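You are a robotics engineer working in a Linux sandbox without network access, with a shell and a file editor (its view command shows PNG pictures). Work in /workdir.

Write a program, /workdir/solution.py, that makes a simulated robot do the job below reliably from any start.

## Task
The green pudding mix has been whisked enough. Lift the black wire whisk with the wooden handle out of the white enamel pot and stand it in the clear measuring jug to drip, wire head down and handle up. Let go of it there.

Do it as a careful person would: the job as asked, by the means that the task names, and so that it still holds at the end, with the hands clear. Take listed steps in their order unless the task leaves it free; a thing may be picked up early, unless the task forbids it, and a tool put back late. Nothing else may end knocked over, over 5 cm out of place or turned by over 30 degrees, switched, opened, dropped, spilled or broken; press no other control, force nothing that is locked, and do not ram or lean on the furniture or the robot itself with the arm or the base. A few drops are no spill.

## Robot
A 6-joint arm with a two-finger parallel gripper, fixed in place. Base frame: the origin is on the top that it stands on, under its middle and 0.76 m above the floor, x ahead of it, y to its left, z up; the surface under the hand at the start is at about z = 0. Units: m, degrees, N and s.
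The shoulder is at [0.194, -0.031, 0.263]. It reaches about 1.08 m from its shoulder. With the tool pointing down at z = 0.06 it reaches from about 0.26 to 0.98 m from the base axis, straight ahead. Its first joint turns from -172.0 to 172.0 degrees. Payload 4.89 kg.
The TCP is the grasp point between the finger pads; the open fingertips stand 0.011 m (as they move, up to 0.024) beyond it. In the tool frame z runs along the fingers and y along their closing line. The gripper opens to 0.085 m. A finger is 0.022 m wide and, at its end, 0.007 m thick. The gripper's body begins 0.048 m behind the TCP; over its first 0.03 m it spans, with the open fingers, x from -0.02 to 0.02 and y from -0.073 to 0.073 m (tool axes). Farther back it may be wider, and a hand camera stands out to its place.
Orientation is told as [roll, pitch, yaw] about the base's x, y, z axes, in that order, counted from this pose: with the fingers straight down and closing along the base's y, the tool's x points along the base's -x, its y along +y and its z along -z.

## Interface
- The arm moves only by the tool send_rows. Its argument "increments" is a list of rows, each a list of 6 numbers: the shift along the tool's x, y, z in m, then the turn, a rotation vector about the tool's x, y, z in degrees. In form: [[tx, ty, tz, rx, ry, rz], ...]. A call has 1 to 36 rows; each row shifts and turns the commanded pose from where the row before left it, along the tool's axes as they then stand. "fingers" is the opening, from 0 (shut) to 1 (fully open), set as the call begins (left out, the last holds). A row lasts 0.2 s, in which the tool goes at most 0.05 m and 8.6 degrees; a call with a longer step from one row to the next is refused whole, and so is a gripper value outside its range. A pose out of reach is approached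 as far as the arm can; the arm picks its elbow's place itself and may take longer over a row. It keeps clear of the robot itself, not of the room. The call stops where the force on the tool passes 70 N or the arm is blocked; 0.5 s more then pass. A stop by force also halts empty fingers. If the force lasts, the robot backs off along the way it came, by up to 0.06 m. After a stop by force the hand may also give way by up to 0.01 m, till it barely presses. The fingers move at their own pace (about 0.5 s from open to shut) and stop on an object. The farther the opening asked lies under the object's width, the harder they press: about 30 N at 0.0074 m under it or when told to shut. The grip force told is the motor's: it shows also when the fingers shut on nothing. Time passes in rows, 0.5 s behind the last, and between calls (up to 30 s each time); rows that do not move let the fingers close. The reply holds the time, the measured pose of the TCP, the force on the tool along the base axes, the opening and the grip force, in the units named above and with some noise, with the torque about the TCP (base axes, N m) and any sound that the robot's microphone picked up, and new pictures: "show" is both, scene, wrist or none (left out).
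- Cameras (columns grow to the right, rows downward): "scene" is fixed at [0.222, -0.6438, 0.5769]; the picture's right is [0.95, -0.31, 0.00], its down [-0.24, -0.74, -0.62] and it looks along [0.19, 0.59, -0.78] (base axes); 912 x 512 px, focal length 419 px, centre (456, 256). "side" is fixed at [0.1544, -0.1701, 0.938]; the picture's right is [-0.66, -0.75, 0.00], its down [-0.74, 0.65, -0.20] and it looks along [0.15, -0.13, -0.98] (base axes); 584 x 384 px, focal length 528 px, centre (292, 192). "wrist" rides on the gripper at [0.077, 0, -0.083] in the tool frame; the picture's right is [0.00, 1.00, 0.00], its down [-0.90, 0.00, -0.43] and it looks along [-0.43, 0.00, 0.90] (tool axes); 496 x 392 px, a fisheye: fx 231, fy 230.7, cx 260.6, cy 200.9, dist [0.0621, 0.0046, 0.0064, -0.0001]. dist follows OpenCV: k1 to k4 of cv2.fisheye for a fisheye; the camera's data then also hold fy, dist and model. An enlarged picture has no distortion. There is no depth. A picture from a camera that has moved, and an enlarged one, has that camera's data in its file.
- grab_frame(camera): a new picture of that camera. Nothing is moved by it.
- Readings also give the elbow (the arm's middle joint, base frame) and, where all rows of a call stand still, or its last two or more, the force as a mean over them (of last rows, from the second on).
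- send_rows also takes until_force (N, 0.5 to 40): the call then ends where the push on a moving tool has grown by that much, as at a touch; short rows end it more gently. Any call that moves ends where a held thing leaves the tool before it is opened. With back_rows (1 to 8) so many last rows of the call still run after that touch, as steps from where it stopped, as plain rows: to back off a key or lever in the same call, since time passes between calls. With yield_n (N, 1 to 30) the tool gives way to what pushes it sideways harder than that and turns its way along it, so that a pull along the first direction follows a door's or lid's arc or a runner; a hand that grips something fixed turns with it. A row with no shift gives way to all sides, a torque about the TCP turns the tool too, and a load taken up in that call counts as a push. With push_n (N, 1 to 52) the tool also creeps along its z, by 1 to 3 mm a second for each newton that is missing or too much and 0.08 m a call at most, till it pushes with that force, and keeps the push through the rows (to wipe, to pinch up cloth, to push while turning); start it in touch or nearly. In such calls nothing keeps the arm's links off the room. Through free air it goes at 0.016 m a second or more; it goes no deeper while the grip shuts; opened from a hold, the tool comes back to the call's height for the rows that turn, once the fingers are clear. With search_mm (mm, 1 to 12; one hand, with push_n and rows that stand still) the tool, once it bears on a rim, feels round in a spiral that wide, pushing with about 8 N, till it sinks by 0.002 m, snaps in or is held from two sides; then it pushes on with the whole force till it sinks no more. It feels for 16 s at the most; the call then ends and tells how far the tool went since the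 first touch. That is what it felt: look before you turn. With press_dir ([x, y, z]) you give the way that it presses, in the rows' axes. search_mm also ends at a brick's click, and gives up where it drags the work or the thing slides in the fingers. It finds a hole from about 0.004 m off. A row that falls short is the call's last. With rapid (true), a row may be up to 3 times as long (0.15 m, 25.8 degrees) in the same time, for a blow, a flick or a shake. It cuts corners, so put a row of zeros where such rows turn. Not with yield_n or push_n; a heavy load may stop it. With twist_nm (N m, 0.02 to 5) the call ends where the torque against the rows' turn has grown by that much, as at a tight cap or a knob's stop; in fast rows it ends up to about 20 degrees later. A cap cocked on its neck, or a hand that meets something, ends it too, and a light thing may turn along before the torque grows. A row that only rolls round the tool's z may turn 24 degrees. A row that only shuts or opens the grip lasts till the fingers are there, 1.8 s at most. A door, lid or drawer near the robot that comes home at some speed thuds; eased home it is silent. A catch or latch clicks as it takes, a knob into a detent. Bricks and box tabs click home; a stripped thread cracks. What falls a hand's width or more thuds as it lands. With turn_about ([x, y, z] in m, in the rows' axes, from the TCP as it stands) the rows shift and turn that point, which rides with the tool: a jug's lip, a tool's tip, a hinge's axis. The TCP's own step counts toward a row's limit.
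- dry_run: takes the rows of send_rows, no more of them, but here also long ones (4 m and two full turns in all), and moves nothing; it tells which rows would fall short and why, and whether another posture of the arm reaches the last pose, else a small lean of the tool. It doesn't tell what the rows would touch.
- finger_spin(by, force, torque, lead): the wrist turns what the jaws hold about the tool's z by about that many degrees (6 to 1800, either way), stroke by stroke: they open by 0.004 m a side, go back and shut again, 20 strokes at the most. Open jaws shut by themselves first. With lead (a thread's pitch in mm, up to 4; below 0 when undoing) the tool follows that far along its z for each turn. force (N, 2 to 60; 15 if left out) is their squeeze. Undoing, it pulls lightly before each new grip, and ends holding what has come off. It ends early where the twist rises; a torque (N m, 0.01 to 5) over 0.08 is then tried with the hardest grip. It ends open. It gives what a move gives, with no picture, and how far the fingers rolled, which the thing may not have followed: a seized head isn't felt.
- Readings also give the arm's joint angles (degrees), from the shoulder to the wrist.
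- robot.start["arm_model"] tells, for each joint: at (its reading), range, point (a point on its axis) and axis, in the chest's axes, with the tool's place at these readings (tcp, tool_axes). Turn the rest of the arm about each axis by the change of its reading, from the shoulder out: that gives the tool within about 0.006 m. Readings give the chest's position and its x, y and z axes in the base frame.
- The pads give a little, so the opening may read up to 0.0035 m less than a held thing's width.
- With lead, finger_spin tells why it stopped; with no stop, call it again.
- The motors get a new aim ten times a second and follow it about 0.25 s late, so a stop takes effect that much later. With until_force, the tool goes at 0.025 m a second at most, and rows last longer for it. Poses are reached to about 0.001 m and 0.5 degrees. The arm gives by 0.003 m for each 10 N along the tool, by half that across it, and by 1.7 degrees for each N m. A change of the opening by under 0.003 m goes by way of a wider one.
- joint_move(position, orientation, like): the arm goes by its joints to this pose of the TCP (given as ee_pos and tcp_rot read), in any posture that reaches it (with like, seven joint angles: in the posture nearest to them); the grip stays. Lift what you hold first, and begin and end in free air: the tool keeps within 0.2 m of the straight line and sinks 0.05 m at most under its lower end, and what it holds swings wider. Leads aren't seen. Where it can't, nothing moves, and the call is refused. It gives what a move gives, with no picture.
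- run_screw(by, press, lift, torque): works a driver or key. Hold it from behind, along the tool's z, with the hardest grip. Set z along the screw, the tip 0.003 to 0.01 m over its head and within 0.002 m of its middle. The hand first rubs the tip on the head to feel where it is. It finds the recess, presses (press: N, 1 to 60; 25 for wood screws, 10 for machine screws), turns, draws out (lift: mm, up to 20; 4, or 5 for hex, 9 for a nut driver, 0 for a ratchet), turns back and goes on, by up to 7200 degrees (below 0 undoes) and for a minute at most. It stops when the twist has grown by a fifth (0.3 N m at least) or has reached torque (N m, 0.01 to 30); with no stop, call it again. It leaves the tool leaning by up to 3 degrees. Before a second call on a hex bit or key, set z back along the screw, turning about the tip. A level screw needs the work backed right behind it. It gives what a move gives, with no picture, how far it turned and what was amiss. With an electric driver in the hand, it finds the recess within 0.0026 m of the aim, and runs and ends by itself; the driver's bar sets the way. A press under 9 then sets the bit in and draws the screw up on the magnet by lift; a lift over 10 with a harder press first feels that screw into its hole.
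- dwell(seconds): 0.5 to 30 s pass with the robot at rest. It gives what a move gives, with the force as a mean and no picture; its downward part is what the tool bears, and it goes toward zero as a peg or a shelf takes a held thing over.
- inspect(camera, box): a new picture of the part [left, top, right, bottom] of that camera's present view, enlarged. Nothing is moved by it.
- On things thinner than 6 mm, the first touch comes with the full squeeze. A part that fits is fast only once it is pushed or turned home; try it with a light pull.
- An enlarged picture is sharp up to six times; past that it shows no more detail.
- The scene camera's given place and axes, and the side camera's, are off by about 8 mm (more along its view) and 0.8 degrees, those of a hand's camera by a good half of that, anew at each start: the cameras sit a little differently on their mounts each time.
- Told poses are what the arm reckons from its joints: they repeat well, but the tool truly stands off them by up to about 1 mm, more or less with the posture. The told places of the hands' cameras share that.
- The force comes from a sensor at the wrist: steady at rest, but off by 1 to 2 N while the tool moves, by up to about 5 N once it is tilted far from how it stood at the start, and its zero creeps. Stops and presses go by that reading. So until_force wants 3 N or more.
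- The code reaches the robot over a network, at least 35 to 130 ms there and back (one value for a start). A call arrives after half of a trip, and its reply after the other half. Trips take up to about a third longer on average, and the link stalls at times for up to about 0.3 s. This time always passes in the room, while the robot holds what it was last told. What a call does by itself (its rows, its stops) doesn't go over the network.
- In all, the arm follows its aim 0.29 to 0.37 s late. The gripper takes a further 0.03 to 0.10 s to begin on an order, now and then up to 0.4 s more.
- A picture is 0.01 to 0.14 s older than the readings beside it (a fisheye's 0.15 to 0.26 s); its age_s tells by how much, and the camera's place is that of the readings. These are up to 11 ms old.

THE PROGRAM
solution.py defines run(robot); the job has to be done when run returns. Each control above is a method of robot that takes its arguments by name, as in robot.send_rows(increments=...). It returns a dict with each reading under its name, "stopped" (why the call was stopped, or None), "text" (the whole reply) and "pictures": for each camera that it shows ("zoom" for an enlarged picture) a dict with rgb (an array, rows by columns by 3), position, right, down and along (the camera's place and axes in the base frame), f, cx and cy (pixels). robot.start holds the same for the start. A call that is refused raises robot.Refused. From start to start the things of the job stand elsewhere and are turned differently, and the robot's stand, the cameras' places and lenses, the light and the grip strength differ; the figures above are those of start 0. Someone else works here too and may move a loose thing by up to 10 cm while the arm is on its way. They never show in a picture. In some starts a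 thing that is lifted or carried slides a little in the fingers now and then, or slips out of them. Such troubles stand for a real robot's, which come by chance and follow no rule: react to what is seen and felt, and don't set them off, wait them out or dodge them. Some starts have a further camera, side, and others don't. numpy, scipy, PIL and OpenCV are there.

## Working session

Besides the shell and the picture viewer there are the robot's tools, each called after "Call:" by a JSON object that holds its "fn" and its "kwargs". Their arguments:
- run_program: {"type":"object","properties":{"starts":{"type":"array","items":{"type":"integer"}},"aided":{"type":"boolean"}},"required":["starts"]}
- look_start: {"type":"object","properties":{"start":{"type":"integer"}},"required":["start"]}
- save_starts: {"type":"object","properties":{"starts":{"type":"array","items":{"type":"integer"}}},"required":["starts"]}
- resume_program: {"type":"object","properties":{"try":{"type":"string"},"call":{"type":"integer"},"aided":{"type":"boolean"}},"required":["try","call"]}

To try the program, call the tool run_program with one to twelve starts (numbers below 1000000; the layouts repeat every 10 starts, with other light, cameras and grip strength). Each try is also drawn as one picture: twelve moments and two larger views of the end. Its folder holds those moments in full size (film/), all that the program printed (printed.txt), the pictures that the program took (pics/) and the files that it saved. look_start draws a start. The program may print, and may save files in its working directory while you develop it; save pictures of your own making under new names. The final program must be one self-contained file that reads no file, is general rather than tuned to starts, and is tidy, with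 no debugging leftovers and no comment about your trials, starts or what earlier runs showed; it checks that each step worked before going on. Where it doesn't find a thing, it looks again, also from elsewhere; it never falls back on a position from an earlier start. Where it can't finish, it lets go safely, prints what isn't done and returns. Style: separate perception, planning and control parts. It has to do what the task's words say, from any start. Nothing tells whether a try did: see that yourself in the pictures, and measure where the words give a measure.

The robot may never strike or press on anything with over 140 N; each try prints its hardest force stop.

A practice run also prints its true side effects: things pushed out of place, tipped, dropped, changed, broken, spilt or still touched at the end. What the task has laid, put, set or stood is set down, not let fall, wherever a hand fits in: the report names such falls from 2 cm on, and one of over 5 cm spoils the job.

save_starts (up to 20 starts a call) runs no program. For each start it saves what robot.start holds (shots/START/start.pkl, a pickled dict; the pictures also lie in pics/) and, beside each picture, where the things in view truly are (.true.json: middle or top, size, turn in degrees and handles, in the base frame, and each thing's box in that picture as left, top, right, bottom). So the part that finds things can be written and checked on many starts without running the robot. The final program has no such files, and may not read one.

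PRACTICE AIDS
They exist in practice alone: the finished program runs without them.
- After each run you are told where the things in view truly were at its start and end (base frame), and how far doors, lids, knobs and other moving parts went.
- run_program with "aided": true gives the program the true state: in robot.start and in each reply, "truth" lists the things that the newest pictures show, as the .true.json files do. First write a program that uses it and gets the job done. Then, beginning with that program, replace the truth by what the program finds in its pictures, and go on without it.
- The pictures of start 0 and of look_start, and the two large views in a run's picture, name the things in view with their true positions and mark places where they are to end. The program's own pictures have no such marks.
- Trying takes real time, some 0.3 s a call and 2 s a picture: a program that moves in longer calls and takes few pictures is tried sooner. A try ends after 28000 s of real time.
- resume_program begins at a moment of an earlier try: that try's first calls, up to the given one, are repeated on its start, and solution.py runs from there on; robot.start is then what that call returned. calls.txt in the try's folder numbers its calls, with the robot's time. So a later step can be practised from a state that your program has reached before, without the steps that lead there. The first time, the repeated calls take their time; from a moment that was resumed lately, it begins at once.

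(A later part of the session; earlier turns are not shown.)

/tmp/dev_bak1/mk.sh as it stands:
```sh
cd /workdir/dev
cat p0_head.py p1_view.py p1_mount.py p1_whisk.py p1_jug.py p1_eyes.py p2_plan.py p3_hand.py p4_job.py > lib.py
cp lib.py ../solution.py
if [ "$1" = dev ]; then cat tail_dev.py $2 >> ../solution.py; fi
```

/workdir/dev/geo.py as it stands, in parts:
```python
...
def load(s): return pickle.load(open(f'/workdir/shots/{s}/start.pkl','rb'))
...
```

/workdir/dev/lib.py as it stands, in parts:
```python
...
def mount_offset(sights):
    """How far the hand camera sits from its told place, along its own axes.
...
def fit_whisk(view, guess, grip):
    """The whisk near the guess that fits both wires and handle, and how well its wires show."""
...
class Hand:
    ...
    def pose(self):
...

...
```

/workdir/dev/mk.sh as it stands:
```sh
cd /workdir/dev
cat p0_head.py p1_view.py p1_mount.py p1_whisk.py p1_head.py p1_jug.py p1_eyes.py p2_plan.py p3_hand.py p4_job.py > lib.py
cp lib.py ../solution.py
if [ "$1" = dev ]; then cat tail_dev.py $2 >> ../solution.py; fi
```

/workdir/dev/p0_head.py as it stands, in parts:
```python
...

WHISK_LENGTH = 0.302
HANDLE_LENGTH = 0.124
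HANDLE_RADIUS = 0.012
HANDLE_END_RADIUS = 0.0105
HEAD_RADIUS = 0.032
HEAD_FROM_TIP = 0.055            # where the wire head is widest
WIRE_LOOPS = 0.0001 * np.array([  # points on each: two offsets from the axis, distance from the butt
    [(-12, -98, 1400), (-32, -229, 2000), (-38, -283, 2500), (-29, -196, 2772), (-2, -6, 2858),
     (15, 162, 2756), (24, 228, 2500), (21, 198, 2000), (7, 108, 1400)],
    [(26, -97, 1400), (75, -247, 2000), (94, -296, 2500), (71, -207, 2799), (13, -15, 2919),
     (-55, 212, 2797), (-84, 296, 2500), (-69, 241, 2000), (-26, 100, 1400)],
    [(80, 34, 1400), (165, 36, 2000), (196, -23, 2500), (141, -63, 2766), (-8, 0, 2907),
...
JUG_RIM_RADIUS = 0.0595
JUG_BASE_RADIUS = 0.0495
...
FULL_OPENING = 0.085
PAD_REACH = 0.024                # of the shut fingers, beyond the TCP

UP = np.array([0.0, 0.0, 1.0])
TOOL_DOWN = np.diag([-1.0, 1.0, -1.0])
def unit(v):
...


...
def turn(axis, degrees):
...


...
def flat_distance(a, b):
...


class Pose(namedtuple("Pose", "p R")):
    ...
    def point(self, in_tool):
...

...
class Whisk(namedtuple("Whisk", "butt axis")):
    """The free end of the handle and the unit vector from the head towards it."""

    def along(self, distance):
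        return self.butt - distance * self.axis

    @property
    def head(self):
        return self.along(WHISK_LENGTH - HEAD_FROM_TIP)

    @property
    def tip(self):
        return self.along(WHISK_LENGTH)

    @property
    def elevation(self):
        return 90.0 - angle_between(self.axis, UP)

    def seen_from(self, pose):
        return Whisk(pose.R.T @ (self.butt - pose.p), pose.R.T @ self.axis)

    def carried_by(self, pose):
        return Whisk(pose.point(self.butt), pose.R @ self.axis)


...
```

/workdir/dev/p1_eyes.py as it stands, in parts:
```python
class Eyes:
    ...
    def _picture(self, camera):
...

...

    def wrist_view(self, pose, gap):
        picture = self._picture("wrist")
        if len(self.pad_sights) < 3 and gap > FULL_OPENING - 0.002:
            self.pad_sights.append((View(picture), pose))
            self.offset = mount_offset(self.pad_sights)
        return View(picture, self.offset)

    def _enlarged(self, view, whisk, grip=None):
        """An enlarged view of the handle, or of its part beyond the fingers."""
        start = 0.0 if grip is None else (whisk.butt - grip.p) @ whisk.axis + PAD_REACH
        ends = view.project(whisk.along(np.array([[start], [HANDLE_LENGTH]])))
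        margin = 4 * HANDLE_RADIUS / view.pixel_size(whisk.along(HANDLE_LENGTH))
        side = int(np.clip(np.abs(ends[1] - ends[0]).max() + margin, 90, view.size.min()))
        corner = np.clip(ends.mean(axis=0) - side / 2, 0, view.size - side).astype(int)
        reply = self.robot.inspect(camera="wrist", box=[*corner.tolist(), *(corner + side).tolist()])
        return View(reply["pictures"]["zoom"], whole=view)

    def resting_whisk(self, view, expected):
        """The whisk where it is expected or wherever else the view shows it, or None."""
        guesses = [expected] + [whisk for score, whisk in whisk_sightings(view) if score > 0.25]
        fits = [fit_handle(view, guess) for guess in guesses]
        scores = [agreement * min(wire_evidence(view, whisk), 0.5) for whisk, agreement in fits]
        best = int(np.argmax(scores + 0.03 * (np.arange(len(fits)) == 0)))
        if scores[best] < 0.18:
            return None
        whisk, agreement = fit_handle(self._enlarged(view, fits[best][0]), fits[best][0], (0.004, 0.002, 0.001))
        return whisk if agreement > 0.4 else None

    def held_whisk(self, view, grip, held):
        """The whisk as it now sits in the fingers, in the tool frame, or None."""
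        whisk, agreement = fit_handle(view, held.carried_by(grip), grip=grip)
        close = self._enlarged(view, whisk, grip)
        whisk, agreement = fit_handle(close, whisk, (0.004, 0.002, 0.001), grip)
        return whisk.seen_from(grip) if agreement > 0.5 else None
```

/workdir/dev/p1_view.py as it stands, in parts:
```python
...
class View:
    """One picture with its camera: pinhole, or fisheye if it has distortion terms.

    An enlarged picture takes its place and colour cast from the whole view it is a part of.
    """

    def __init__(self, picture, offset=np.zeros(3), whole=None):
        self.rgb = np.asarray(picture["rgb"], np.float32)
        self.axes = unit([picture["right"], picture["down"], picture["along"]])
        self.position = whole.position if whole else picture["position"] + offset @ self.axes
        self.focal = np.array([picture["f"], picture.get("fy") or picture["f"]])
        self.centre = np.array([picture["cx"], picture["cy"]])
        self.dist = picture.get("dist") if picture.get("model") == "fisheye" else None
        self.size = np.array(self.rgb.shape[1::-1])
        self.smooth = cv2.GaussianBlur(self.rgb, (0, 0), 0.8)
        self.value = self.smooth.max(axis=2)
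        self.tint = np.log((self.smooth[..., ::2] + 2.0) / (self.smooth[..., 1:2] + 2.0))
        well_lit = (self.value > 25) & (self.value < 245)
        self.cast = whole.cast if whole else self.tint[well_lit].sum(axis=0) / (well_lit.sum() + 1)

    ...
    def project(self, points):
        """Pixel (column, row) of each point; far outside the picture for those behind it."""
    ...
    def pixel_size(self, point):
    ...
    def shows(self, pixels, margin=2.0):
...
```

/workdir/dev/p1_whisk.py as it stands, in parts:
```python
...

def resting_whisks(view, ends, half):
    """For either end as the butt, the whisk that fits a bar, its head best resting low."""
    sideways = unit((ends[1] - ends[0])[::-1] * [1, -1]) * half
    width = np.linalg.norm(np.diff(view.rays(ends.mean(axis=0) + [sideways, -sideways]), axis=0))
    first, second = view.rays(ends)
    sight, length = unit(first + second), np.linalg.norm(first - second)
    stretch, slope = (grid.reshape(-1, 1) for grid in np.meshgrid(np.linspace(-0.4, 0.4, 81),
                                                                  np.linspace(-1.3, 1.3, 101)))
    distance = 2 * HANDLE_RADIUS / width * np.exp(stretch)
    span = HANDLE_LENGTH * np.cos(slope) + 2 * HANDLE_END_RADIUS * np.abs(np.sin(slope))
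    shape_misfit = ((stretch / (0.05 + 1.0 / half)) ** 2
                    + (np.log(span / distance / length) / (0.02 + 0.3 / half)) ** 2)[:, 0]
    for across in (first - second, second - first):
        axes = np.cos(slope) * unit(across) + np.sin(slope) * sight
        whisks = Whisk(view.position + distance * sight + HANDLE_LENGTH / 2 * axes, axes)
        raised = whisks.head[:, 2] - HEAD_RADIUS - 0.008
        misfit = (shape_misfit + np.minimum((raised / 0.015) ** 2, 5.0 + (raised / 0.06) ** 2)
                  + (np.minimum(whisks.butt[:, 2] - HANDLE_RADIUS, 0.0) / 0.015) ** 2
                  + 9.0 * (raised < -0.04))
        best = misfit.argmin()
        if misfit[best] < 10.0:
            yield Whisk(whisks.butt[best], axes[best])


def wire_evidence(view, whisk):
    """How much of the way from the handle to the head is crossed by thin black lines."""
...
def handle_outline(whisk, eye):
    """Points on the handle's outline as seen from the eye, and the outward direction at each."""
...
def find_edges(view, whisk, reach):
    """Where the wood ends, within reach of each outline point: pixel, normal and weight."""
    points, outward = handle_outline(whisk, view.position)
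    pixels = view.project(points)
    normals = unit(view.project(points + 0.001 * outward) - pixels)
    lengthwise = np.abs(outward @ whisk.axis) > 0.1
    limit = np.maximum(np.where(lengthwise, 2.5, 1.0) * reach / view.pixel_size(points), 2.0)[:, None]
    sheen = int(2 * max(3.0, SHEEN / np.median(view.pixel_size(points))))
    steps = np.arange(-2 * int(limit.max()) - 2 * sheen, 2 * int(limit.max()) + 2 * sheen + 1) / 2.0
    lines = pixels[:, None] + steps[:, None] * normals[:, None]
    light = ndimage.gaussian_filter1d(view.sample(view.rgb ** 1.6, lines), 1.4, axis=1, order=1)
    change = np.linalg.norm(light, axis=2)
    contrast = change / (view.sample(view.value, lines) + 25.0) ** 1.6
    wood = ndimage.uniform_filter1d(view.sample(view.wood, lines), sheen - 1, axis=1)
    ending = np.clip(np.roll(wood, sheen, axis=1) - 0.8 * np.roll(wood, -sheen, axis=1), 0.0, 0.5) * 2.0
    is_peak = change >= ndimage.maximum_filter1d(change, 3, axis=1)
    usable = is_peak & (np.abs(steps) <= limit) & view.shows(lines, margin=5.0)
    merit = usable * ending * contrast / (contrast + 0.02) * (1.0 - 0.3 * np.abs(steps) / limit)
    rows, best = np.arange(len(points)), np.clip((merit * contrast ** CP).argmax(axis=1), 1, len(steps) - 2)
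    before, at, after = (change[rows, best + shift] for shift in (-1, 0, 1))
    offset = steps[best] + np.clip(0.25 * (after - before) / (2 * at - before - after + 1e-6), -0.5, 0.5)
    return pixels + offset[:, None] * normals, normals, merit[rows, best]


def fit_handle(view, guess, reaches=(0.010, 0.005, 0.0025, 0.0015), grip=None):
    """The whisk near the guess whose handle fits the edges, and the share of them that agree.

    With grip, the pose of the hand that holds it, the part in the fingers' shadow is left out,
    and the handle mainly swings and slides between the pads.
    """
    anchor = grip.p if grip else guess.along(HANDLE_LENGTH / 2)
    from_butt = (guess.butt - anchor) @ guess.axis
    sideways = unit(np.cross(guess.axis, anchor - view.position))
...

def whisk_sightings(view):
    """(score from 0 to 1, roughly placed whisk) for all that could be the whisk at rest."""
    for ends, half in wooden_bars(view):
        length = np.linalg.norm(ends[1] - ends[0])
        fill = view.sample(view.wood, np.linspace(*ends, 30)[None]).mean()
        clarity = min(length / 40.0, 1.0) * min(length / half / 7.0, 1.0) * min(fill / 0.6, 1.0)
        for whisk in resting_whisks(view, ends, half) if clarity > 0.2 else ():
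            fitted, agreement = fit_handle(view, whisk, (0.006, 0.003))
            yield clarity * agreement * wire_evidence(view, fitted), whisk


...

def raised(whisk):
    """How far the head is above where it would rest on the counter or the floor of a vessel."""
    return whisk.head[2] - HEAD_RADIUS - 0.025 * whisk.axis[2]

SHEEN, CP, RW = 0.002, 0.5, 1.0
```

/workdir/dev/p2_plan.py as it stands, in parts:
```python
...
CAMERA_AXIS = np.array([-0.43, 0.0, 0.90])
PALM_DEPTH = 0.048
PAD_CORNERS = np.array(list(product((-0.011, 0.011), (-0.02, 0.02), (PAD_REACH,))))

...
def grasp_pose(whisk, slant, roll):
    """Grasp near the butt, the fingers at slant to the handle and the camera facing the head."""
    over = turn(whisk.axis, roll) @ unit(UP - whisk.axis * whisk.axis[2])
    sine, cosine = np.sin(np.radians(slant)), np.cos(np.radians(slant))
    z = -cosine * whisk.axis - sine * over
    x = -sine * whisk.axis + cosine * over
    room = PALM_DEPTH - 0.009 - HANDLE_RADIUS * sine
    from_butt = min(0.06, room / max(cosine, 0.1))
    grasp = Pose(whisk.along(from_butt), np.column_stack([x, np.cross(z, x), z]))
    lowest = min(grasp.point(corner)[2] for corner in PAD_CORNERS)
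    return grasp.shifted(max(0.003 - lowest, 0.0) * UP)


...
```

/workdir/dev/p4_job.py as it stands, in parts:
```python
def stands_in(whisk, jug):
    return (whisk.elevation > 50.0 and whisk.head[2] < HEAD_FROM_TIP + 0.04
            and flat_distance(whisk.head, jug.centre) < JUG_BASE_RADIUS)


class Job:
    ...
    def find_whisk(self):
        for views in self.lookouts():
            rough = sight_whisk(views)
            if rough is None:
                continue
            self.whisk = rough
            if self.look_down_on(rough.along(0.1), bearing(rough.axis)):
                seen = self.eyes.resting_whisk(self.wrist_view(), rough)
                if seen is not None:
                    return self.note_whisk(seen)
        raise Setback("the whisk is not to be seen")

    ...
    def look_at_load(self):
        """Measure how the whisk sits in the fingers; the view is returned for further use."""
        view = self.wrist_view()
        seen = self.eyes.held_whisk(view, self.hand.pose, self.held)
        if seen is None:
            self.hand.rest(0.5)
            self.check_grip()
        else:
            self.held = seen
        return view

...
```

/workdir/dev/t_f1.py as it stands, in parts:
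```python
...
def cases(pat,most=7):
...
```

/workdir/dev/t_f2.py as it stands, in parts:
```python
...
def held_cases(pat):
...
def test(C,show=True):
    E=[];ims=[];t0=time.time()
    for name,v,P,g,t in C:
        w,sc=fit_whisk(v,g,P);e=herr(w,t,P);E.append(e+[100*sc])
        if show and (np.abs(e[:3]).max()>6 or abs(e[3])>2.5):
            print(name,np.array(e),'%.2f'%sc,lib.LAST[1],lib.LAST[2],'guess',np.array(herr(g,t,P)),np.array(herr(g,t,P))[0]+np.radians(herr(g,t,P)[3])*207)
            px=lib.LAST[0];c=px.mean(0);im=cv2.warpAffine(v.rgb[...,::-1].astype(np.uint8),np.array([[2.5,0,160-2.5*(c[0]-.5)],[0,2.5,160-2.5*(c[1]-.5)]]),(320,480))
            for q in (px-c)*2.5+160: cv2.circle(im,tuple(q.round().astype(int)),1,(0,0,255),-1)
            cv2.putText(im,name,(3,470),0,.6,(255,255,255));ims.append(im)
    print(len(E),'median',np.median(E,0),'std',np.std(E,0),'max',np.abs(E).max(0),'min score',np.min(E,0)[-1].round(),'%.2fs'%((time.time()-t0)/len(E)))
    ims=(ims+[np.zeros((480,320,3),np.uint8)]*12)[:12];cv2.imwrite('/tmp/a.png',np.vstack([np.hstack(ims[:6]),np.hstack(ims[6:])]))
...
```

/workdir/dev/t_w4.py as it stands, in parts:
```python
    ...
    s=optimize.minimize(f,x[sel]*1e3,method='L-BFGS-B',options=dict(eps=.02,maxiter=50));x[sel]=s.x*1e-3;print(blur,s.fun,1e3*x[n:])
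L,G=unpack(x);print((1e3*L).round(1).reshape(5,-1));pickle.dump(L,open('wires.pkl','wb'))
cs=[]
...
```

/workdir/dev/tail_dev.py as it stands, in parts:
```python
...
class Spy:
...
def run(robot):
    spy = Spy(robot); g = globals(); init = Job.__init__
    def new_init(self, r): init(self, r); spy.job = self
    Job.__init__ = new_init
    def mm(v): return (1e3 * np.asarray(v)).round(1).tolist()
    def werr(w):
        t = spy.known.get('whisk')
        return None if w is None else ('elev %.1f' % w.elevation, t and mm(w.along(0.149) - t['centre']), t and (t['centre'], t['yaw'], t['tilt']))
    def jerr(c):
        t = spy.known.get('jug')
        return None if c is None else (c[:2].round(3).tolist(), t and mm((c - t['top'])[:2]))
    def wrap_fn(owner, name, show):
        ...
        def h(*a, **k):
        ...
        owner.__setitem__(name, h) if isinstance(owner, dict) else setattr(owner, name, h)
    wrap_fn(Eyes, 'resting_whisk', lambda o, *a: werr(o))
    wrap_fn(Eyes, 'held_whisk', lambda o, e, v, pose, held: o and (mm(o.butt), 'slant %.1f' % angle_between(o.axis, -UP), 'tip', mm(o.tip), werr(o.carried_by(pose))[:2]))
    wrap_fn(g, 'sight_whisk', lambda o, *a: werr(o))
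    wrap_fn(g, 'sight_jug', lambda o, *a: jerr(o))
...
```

View /tmp/a.png

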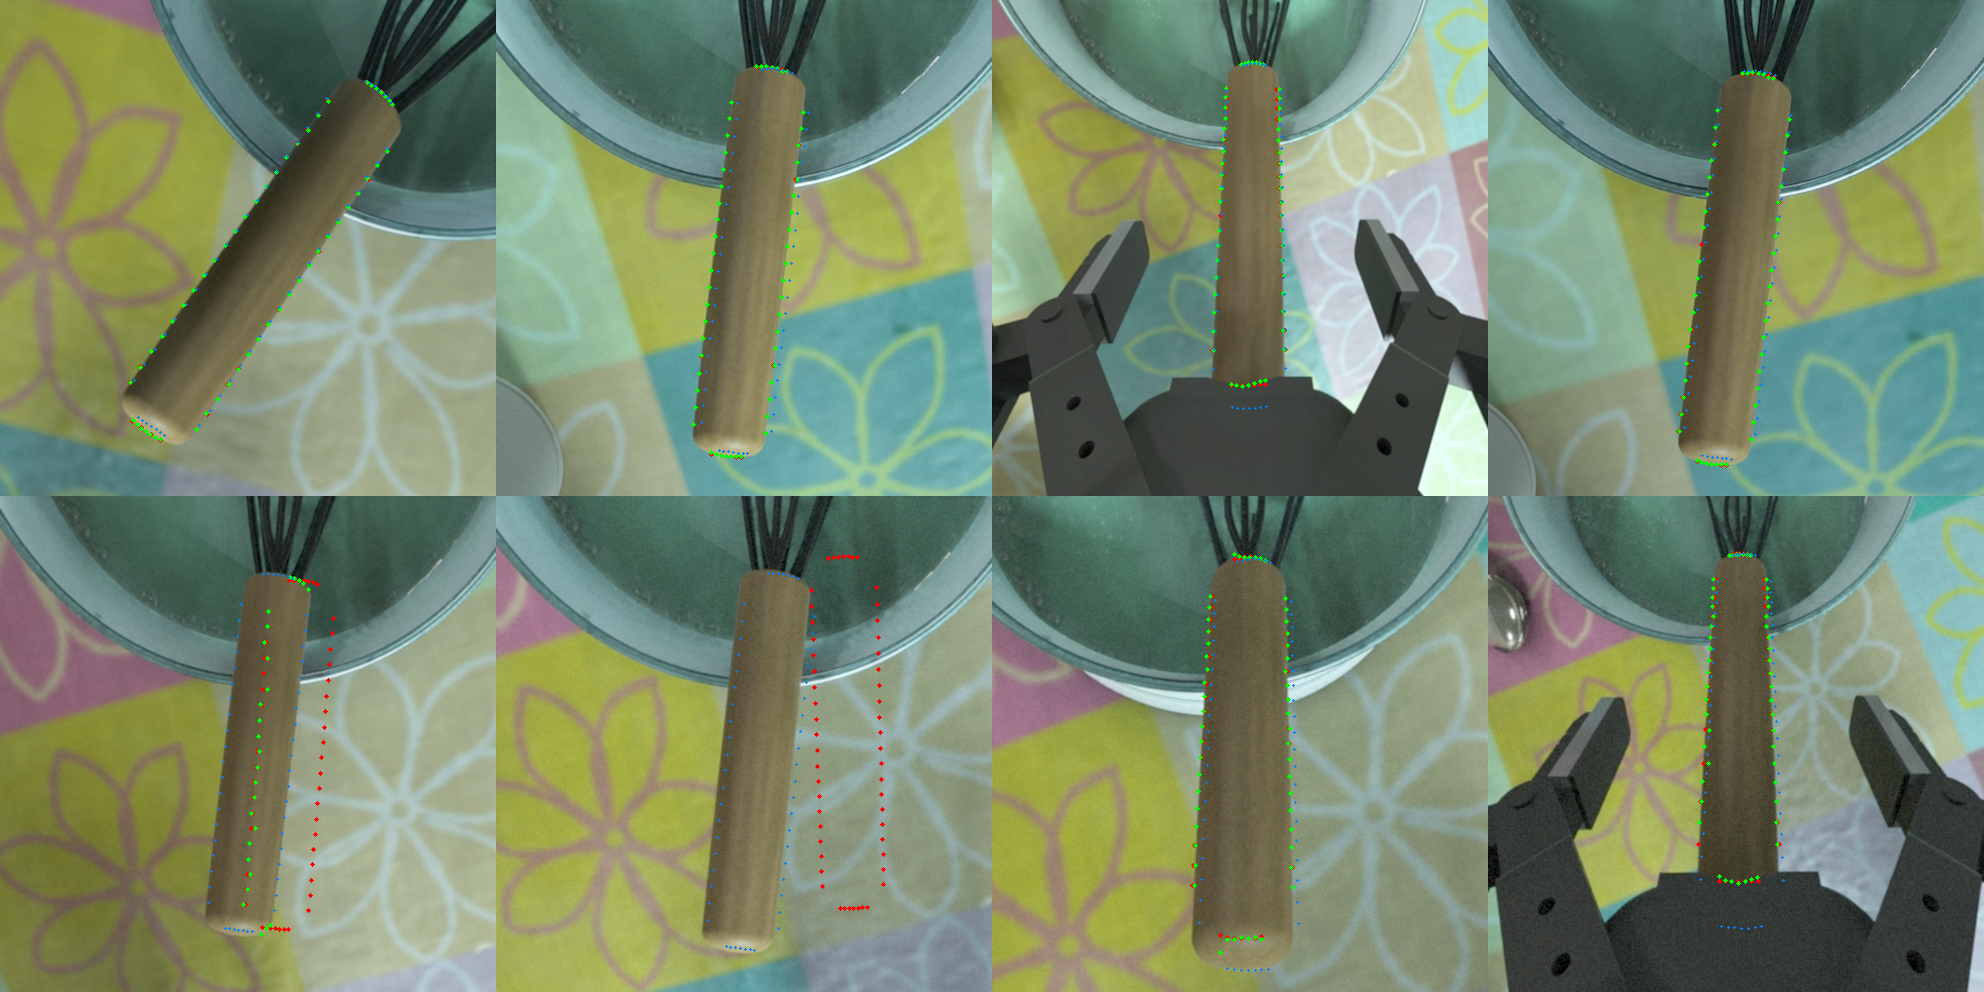

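```bash
cd /workdir/dev && python3 - <<'E'
import pickle,re,numpy as np
def sub(f,a,b):
    s=open(f).read(); assert a in s,(f,a); open(f,'w').write(s.replace(a,b))
L=pickle.load(open('wires.pkl','rb'))*1e4;L[...,2]+=30
rows=[]
for l in np.round(L).astype(int):
    p=['(%d, %d, %d)'%tuple(q) for q in l]
    rows.append('    ['+', '.join(p[:5])+',\n     '+', '.join(p[5:])+']')
tab='WIRE_LOOPS = 0.0001 * np.array([  # points on each: two offsets from the axis, distance from the butt\n'+',\n'.join(rows)+'])\n'
s=open('p0_head.py').read();s=re.sub(r'WIRE_LOOPS = .*?\]\]\)\n',tab,s,flags=re.S);open('p0_head.py','w').write(s)
sub('p0_head.py','WHISK_LENGTH = 0.302\nHANDLE_LENGTH = 0.124','WHISK_LENGTH = 0.304\nHANDLE_LENGTH = 0.127')
sub('p0_head.py','HANDLE_END_RADIUS = 0.0105','HANDLE_END_RADIUS = 0.010')
sub('p0_head.py','beyond the TCP\n','beyond the TCP\nPALM_DEPTH = 0.048               # behind it\n')
sub('p2_plan.py','PALM_DEPTH = 0.048\n','')
sub('p0_head.py','''    def seen_from(self, pose):''','''    @property
    def raised(self):
        """How far the head is above where it would rest on the counter or a vessel's floor."""
        return self.head[..., 2] - HEAD_RADIUS - 0.025 * self.axis[..., 2]

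    def seen_from(self, pose):''')
sub('p1_view.py','''    """One picture with its camera: pinhole, or fisheye if it has distortion terms.

    An enlarged picture takes its place and colour cast from the whole view it is a part of.
    """

    def __init__(self, picture, offset=np.zeros(3), whole=None):
        self.rgb = np.asarray(picture["rgb"], np.float32)''','''    """One picture, or its top rows, with its camera: pinhole or fisheye."""

    def __init__(self, picture, offset=np.zeros(3), rows=None):
        self.rgb = np.asarray(picture["rgb"], np.float32)[:rows]''')
sub('p1_view.py','whole.position if whole else ','');sub('p1_view.py','whole.cast if whole else ','')
s=open('p1_whisk.py').read();s=s[:s.index('\n\ndef raised')];open('p1_whisk.py','w').write(s)
sub('p1_whisk.py','SHEEN','0.002');sub('p1_whisk.py','(merit * contrast ** CP).argmax','(merit * np.sqrt(contrast)).argmax')
sub('p1_whisk.py','''        raised = whisks.head[:, 2] - HEAD_RADIUS - 0.008
''','''        raised = whisks.raised
''')
s=open('p1_whisk.py').read();a=s.index('def fit_handle');b=s.index('def whisk_sightings')
s=s[:a]+'''def in_sight(view, whisk, grip):
    """Which outline points are in the picture and, in a grip, out of the fingers' shadow."""
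    points = handle_outline(whisk, view.position)[0]
    shown = view.shows(view.project(points), 5.0)
    return shown if grip is None else shown & ((points - grip.p) @ grip.R[:, 2] > PAD_REACH)


def fit_handle(view, guess, reaches=(0.010, 0.005, 0.0025, 0.0015), grip=None):
    """The whisk near the guess whose handle fits the edges, and the share of them that agree.

    At rest its head tends to lie low. With grip, the pose of the hand that holds it, it mainly
    swings and slides between the pads.
    """
    anchor = grip.p if grip else guess.along(HANDLE_LENGTH / 2)
    from_butt = (guess.butt - anchor) @ guess.axis
    sideways = unit(np.cross(guess.axis, anchor - view.position))
    frame = np.array([np.cross(sideways, guess.axis), sideways, guess.axis])
    play = np.array([0.002, 0.002, 0.02, 0.3, 0.03] if grip else [0.05, 0.05, 0.05, 0.5, 0.5])

    def varied(x):
        axis = unit(guess.axis + x[3:] @ frame[:2])
        return Whisk(guess.along(from_butt) + x[:3] @ frame + from_butt * axis, axis)

    def errors(whisk):
        return np.sum((view.project(handle_outline(whisk, view.position)[0]) - edges) * normals, axis=1)

    def residuals(x):
        whisk = varied(x)
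        hovering = 0.0 if grip else RW * np.arcsinh(whisk.raised / 0.005)
        return np.r_[slack * np.arcsinh(errors(whisk) / slack) * weights, x / play, hovering]

    x = np.zeros(5)
    for reach in reaches:
        usable = in_sight(view, varied(x), grip)
        edges, normals, weights = find_edges(view, varied(x), reach)
        weights, slack = weights * usable, max(0.4, 0.1 * reach / view.pixel_size(anchor))
        x = optimize.least_squares(residuals, x, x_scale=0.01, max_nfev=25).x
    tolerance = max(0.7, 0.0008 / view.pixel_size(anchor))
    agreeing = (np.abs(errors(varied(x))) < tolerance) & (weights > 0.15)
    return varied(x), agreeing.sum() / max(usable.sum(), 20)

RW = 1.5

'''+s[b:]
open('p1_whisk.py','w').write(s)
open('p1_head.py','w').write('''

def wire_curves(count, roll):
    """Points along each wire loop, in the frame of a whisk that is rolled by so much."""
    spans = np.sqrt(np.linalg.norm(np.diff(WIRE_LOOPS, axis=1), axis=2)).mean(axis=0)
    loops = interpolate.CubicSpline(np.r_[0.0, np.cumsum(spans)], WIRE_LOOPS, axis=1, bc_type="natural")
    return loops(np.linspace(T0, 1 - T0, count) * spans.sum()) @ turn(UP, roll).T

T0 = 0.1

class WireMatcher:
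    """Tells how well curves in a picture run along thin black lines."""

    def __init__(self, view, blur):
        self.bends = [-blur ** 2 * ndimage.gaussian_filter(view.wire, blur, order=order)
                      for order in ((2, 0), (1, 1), (0, 2))]

    def match(self, curves, shifts=(0.0,), order=1):
        """Total over the last two axes of an array of pixels, for each sideways shift."""
        dx, dy = np.moveaxis(unit(np.gradient(curves, axis=-2)), -1, 0)
        totals = []
        for shift in shifts:
            cells = [curves[..., 1] - 0.5, curves[..., 0] - 0.5 + shift]
            yy, xy, xx = (ndimage.map_coordinates(bend, cells, order=order) for bend in self.bends)
            across = xx * dy * dy - 2 * xy * dx * dy + yy * dx * dx
            totals.append(np.sum(across - np.abs(xx + yy - across), axis=(-2, -1)))
        return np.array(totals)


def search_head(view, grip, held):
    """Of all ways that the whisk may have swung and slid, the one that puts its loops on wires.

    Gives its own axes (as rows) and its butt in the tool frame, and its roll.
    """
    slant = np.degrees(np.arctan2(-held.axis[0], -held.axis[2]))
    butt = turn([0, 1, 0], slant).T @ held.butt * [1, 0, 1]
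    butts = butt + np.arange(-0.018, 0.025, 0.006)[:, None] * UP
    rolls, shifts = np.arange(0, 360, 10), (-3.0, -1.0, 1.0, 3.0)
    curves = butts[:, None, None, None] + np.array([wire_curves(14, roll) for roll in rolls])
    matcher, options = WireMatcher(view, 1.8), []
    for trial in np.arange(slant - 27.0, slant + 18.0, 0.75):
        axes = turn([0, 1, 0], trial).T
        merit = matcher.match(view.project(grip.p + curves @ (axes @ grip.R.T)), shifts, order=0)
        shift, slide, roll = np.unravel_index(merit.argmax(), merit.shape)
        axes = turn([1, 0, 0], -0.3 * shifts[shift]).T @ axes
        options.append((merit.max(), axes, butts[slide] @ axes, rolls[roll]))
    return max(options, key=lambda option: option[0])[1:]


def fit_load(view, grip, held):
    """The whisk in the fingers as both wires and handle show it, and how clearly the wires do."""
    frame, butt, roll = search_head(view, grip, held)
    grasped, wires = -butt @ frame[2], wire_curves(40, roll)
    play = np.array([3.0, 2.0, 30.0, 3.0, 50.0, 50.0, 0.4])

    def varied(x):
        """The whisk shifted (mm), turned (mm at its head) and rolled, and its wires' pixels."""
        axes = Rotation.from_rotvec(x[3:6] * [0.005, 0.005, 0.04]).as_matrix().T @ frame
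        whisk = Whisk(butt + grasped * (frame[2] - axes[2]) + 0.001 * x[:3] @ frame, -axes[2]).carried_by(grip)
        return whisk, view.project(whisk.butt + wires @ axes @ grip.R.T)

    def cost(x):
        whisk, curves = varied(x)
        outline, outward = handle_outline(whisk, view.position)
        outline += 0.001 * x[6] * outward * (np.abs(outward @ whisk.axis) < 0.1)[:, None]
        errors = np.sum((view.project(outline) - edges) * normals, axis=1)
        return (weights @ np.log1p((errors / slack) ** 2) - 5.0 * matcher.match(curves)[0]
                + 0.5 * np.sum((x / play) ** 2))

    x = np.zeros(7)
    for blur, reach, slack in ((1.8, 0.004, 1.2), (1.1, 0.002, 0.6)):
        matcher = WireMatcher(view, blur)
        edges, normals, weights = find_edges(view, varied(x)[0], reach)
        weights = weights * in_sight(view, varied(x)[0], grip)
        x = optimize.minimize(cost, x, method="BFGS", options=dict(eps=0.01, maxiter=25)).x
    whisk, curves = varied(x)
    global LAST; LAST = curves.reshape(-1, 2), x, roll
    return whisk, matcher.match(curves)[0] / max(view.shows(curves).sum(), 60)
''')
s=open('p1_eyes.py').read();a=s.index('    def wrist_view')
open('p1_eyes.py','w').write(s[:a]+'''    def wrist_view(self, pose, gap):
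        """What the hand camera shows beyond the gripper's palm."""
        picture = self._picture("wrist")
        if len(self.pad_sights) < 3 and gap > FULL_OPENING - 0.002:
            self.pad_sights.append((View(picture), pose))
            self.offset = mount_offset(self.pad_sights)
        palm = View(picture, self.offset).project(pose.point([0.022, 0.0, -PALM_DEPTH]))
        return View(picture, self.offset, rows=int(palm[1]))


def resting_whisk(view, expected):
    """The whisk where it is expected or wherever else the view shows it, or None."""
    guesses = [expected] + [whisk for score, whisk in whisk_sightings(view) if score > 0.25]
    fits = [fit_handle(view, guess) for guess in guesses]
    scores = [agreement * min(wire_evidence(view, whisk), 0.5) for whisk, agreement in fits]
    best = int(np.argmax(scores + 0.03 * (np.arange(len(fits)) == 0)))
    return fits[best][0] if scores[best] > 0.18 else None


def held_whisk(view, grip, held):
    """The whisk as it now sits in the fingers, in the tool frame, or None."""
    whisk, clarity = fit_load(view, grip, held)
    if clarity > 0.07:
        return whisk.seen_from(grip)
    whisk, agreement = fit_handle(view, held.carried_by(grip), grip=grip)
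    return whisk.seen_from(grip) if agreement > 0.5 and not view.shows(view.project(whisk.head)) else None
''')
s=open('p4_job.py').read().replace('self.eyes.resting_whisk','resting_whisk').replace('self.eyes.held_whisk','held_whisk');open('p4_job.py','w').write(s)
sub('tail_dev.py',"wrap_fn(Eyes, 'resting_whisk'","wrap_fn(g, 'resting_whisk'");sub('tail_dev.py',"wrap_fn(Eyes, 'held_whisk', lambda o, e, v,","wrap_fn(g, 'held_whisk', lambda o, v,")
sub('tail_dev.py','0.149','0.152');s=open('t_f1.py').read().replace('.149','.152');open('t_f1.py','w').write(s)
E
sh mk.sh dev; cat > t_f4.py <<'E'
from t_f2 import *
def wv(pic,off,P):
    palm=View(pic,off).project(P.point([.022,0,-PALM_DEPTH]));return View(pic,off,int(palm[1]))
def err(w,t,P):
    side=unit(np.cross(UP,t.axis)) if t.elevation<75 else P.R[:,1];n=unit(np.cross(side,t.axis));e=w.along(.04)-t.along(.04)
    return [1e3*e@n,1e3*e@t.axis,1e3*e@side,1e3*(w.head-t.head)@n]
if __name__=='__main__':
  C=[(name,kind,wv(pic,off,P),P,g,t) for name,kind,pic,off,P,g,t in cases('00[67]*',3) if kind!='held']
  cv2.imwrite('/tmp/a.png',np.hstack([np.pad(c[2].rgb[...,::-1],((0,392-len(c[2].rgb)),(0,0),(0,0))) for c in C if c[1]=='pick'][::3]).astype(np.uint8))
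  for rw in (.7,1.5,3):
    lib.RW=rw;E={}
    for name,kind,v,P,g,t in C:
        w=resting_whisk(v,g)
        if w is None: print(name,kind,'None');continue
        E.setdefault(kind,[]).append(err(w,t,P))
    for k,e in E.items(): print(rw,k,np.mean(e,0),np.std(e,0),np.abs(e).max(0))
E
python3 t_f4.py
```

```text
0.7 find [ 7.5 -3.  -1.5  4.2] [6.9 3.  1.5 9.3] [18.4  7.2  4.3 33.2]
0.7 appr [-0.4 -3.  -1.1  7.8] [1.6 3.2 0.7 7.3] [ 3.7 10.4  2.2 24.5]
0.7 pick [-0.7 -0.1 -1.2  0.9] [0.6 0.4 0.4 0.8] [1.8 0.6 1.8 2. ]
0.7 chec [-1.4 -4.1 -0.4 15.2] [7.2 1.5 2.4 8.3] [16.5  6.2  5.8 25.2]
1.5 find [10.3 -3.2 -1.3 -0.3] [7.8 3.3 1.5 0.7] [22.5  8.7  4.4  1. ]
1.5 appr [ 1.4 -3.5 -1.   5.4] [1.9 3.1 0.8 7.8] [ 5.6 10.5  2.2 23.3]
1.5 pick [-0.7  0.3 -1.2 -0. ] [0.6 0.5 0.4 0.4] [1.9 1.3 1.8 0.7]
1.5 chec [-2.2 -2.3 -0.1 10.4] [ 8.9  2.2  3.1 13.1] [18.6  5.6  8.4 25.4]
3 find [10.4 -3.2 -1.3 -0.5] [7.8 3.3 1.5 0.6] [22.5  8.7  4.4  1.1]
3 appr [ 3.1 -2.6 -1.  -0.6] [2.4 1.  0.9 0.4] [7.3 4.  2.2 1.2]
3 pick [-0.7  0.4 -1.2 -0.3] [0.7 0.6 0.4 0.3] [1.9 1.5 1.8 0.8]
3 chec [ 2.2 -0.9 -0.5 -2.5] [14.4  5.3  2.6 12.5] [31.3 10.5  5.  28.4]
```

View /tmp/a.png

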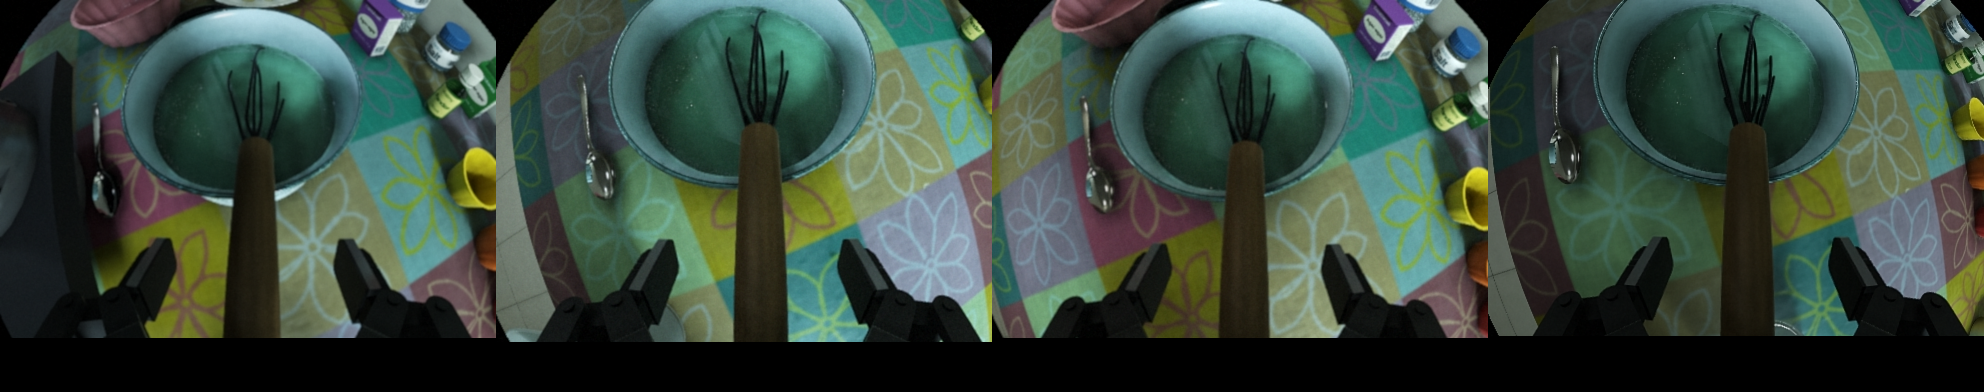

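```bash
cd /workdir/dev && python3 - <<'E'
import pickle,re,numpy as np
def sub(f,a,b):
    s=open(f).read(); assert a in s,(f,a); open(f,'w').write(s.replace(a,b))
L=pickle.load(open('wires.pkl','rb'))*1e4;L[...,2]+=10
rows=[]
for l in np.round(L).astype(int):
    p=['(%d, %d, %d)'%tuple(q) for q in l]
    rows.append('    ['+', '.join(p[:5])+',\n     '+', '.join(p[5:])+']')
tab='WIRE_LOOPS = 0.0001 * np.array([  # points on each: two offsets from the axis, distance from the butt\n'+',\n'.join(rows)+'])\n'
s=open('p0_head.py').read();s=re.sub(r'WIRE_LOOPS = .*?\]\]\)\n',tab,s,flags=re.S);open('p0_head.py','w').write(s)
sub('p0_head.py','WHISK_LENGTH = 0.304\nHANDLE_LENGTH = 0.127','WHISK_LENGTH = 0.302\nHANDLE_LENGTH = 0.125')
sub('p1_whisk.py','RW * np','3.0 * np');sub('p1_whisk.py','\nRW = 1.5\n\n','\n\n')
sub('p2_plan.py','PALM_DEPTH - 0.009','PALM_DEPTH - 0.011')
sub('p4_job.py','''    return (whisk.elevation > 50.0 and whisk.head[2] < HEAD_FROM_TIP + 0.04
            and flat_distance(whisk.head, jug.centre) < JUG_BASE_RADIUS)''','''    return (whisk.elevation > 45.0 and whisk.raised < 0.04
            and flat_distance(whisk.head, jug.centre) < JUG_RIM_RADIUS)''')
sub('tail_dev.py','0.152','0.15');s=open('t_f1.py').read().replace('.152','.15');open('t_f1.py','w').write(s)
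sub('t_f4.py','(.7,1.5,3)','(3,)')
sub('t_f2.py','w,sc=fit_whisk(v,g,P)','w,sc=fit_load(v,P,g.seen_from(P))')
E
sh mk.sh dev; python3 t_f4.py; python3 t_f2.py; python3 - <<'E'
import sys;sys.path.insert(0,'/workdir/dev')
import os;os.chdir('/workdir/dev')
from t_f2 import *
lib.T0=.03;test(held_cases('00[67]*'))
E
```

```text
3 find [ 4.4 -1.1 -1.1 -0.4] [7.4 3.1 1.3 0.7] [16.1  6.   3.4  1. ]
3 appr [ 0.1  0.1 -1.2 -0.1] [1.2 0.7 0.7 0.5] [2.9 1.7 2.2 0.9]
3 pick [-0.7  0.4 -1.2 -0.3] [0.6 0.5 0.4 0.3] [1.9 1.5 1.8 0.8]
3 chec [ 1.7 -0.3 -0.6 -2. ] [14.2  4.7  2.3 12. ] [30.9  8.   4.5 25.5]
61 median [ 3.  -1.1 -2.3 -0.7  0.1 15.9] std [1.4 1.  0.7 0.6 0.3 2.5] max [ 5.9  3.   3.8  1.6  0.6 21.1] min score 9.0 0.76s
61 median [ 2.9 -1.1 -2.1 -0.7  0.1 16.3] std [1.4 1.  0.7 0.5 0.3 2.2] max [ 5.8  3.   3.7  1.7  0.6 20.6] min score 10.0 0.75s
```

```bash
cd /workdir/dev && python3 - <<'E'
def sub(f,a,b):
    s=open(f).read(); assert a in s,(f,a); open(f,'w').write(s.replace(a,b))
sub('p1_head.py','np.linspace(T0, 1 - T0, count)','np.linspace(0.03, 0.97, count)');sub('p1_head.py','\nT0 = 0.1\n','\n')
sub('p1_head.py',"    global LAST; LAST = curves.reshape(-1, 2), x, roll\n","")
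sub('tail_dev.py',"    wrap_fn(g, 'sight_whisk'","    wrap_fn(g, 'fit_load', lambda o, *a: 'clarity %.2f' % o[1])\n    wrap_fn(g, 'sight_whisk'")
E
sh mk.sh dev; cat > rep.py <<'E'
import sys,glob,re,pickle,numpy as np
for d in sorted(glob.glob('/workdir/runs/'+sys.argv[1]+'*')):
    L=open(d+'/dev.log').read().split('\n')
    sl=[re.search(r'slant ([\d.]+)',l).group(1) if 'slant' in l else 'None' for l in L if 'held_whisk' in l]
    cl=[l.split()[-1][1:] for l in L if 'fit_load' in l]
    er=[max(map(abs,eval(re.findall(r'\[[^\[\]]*\]',l)[-1]))) for l in L if 'held_whisk' in l and l.endswith(']))')]
    js=[];ws=[]
    for f in sorted(glob.glob(d+'/*.pkl'),key=lambda f:int(f.split('/')[-1].split('_')[0])):
        k=pickle.load(open(f,'rb'))['known'];tag=f.split('/')[-1][:7]
        if 'jug' in k and (not js or np.linalg.norm(np.subtract(k['jug']['top'],js[-1][1]))>.0035): js.append((tag,k['jug']['top']))
    print(d.split('/')[-1],'slant',' '.join(sl[:9]),'| clar',min(cl,default=''),'| err',max(er,default=''),'| jug',[(t,(1e3*np.subtract(p,js[0][1]))[:2].round().tolist()) for t,p in js[1:6]],'| end',[l.split('whisk ')[1][5:18] for l in L if 'resting_whisk' in l][-1:],[l[6:] for l in L if l.startswith('PRINT') and 'Done' not in l])
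E
```

```text
(no output)
```

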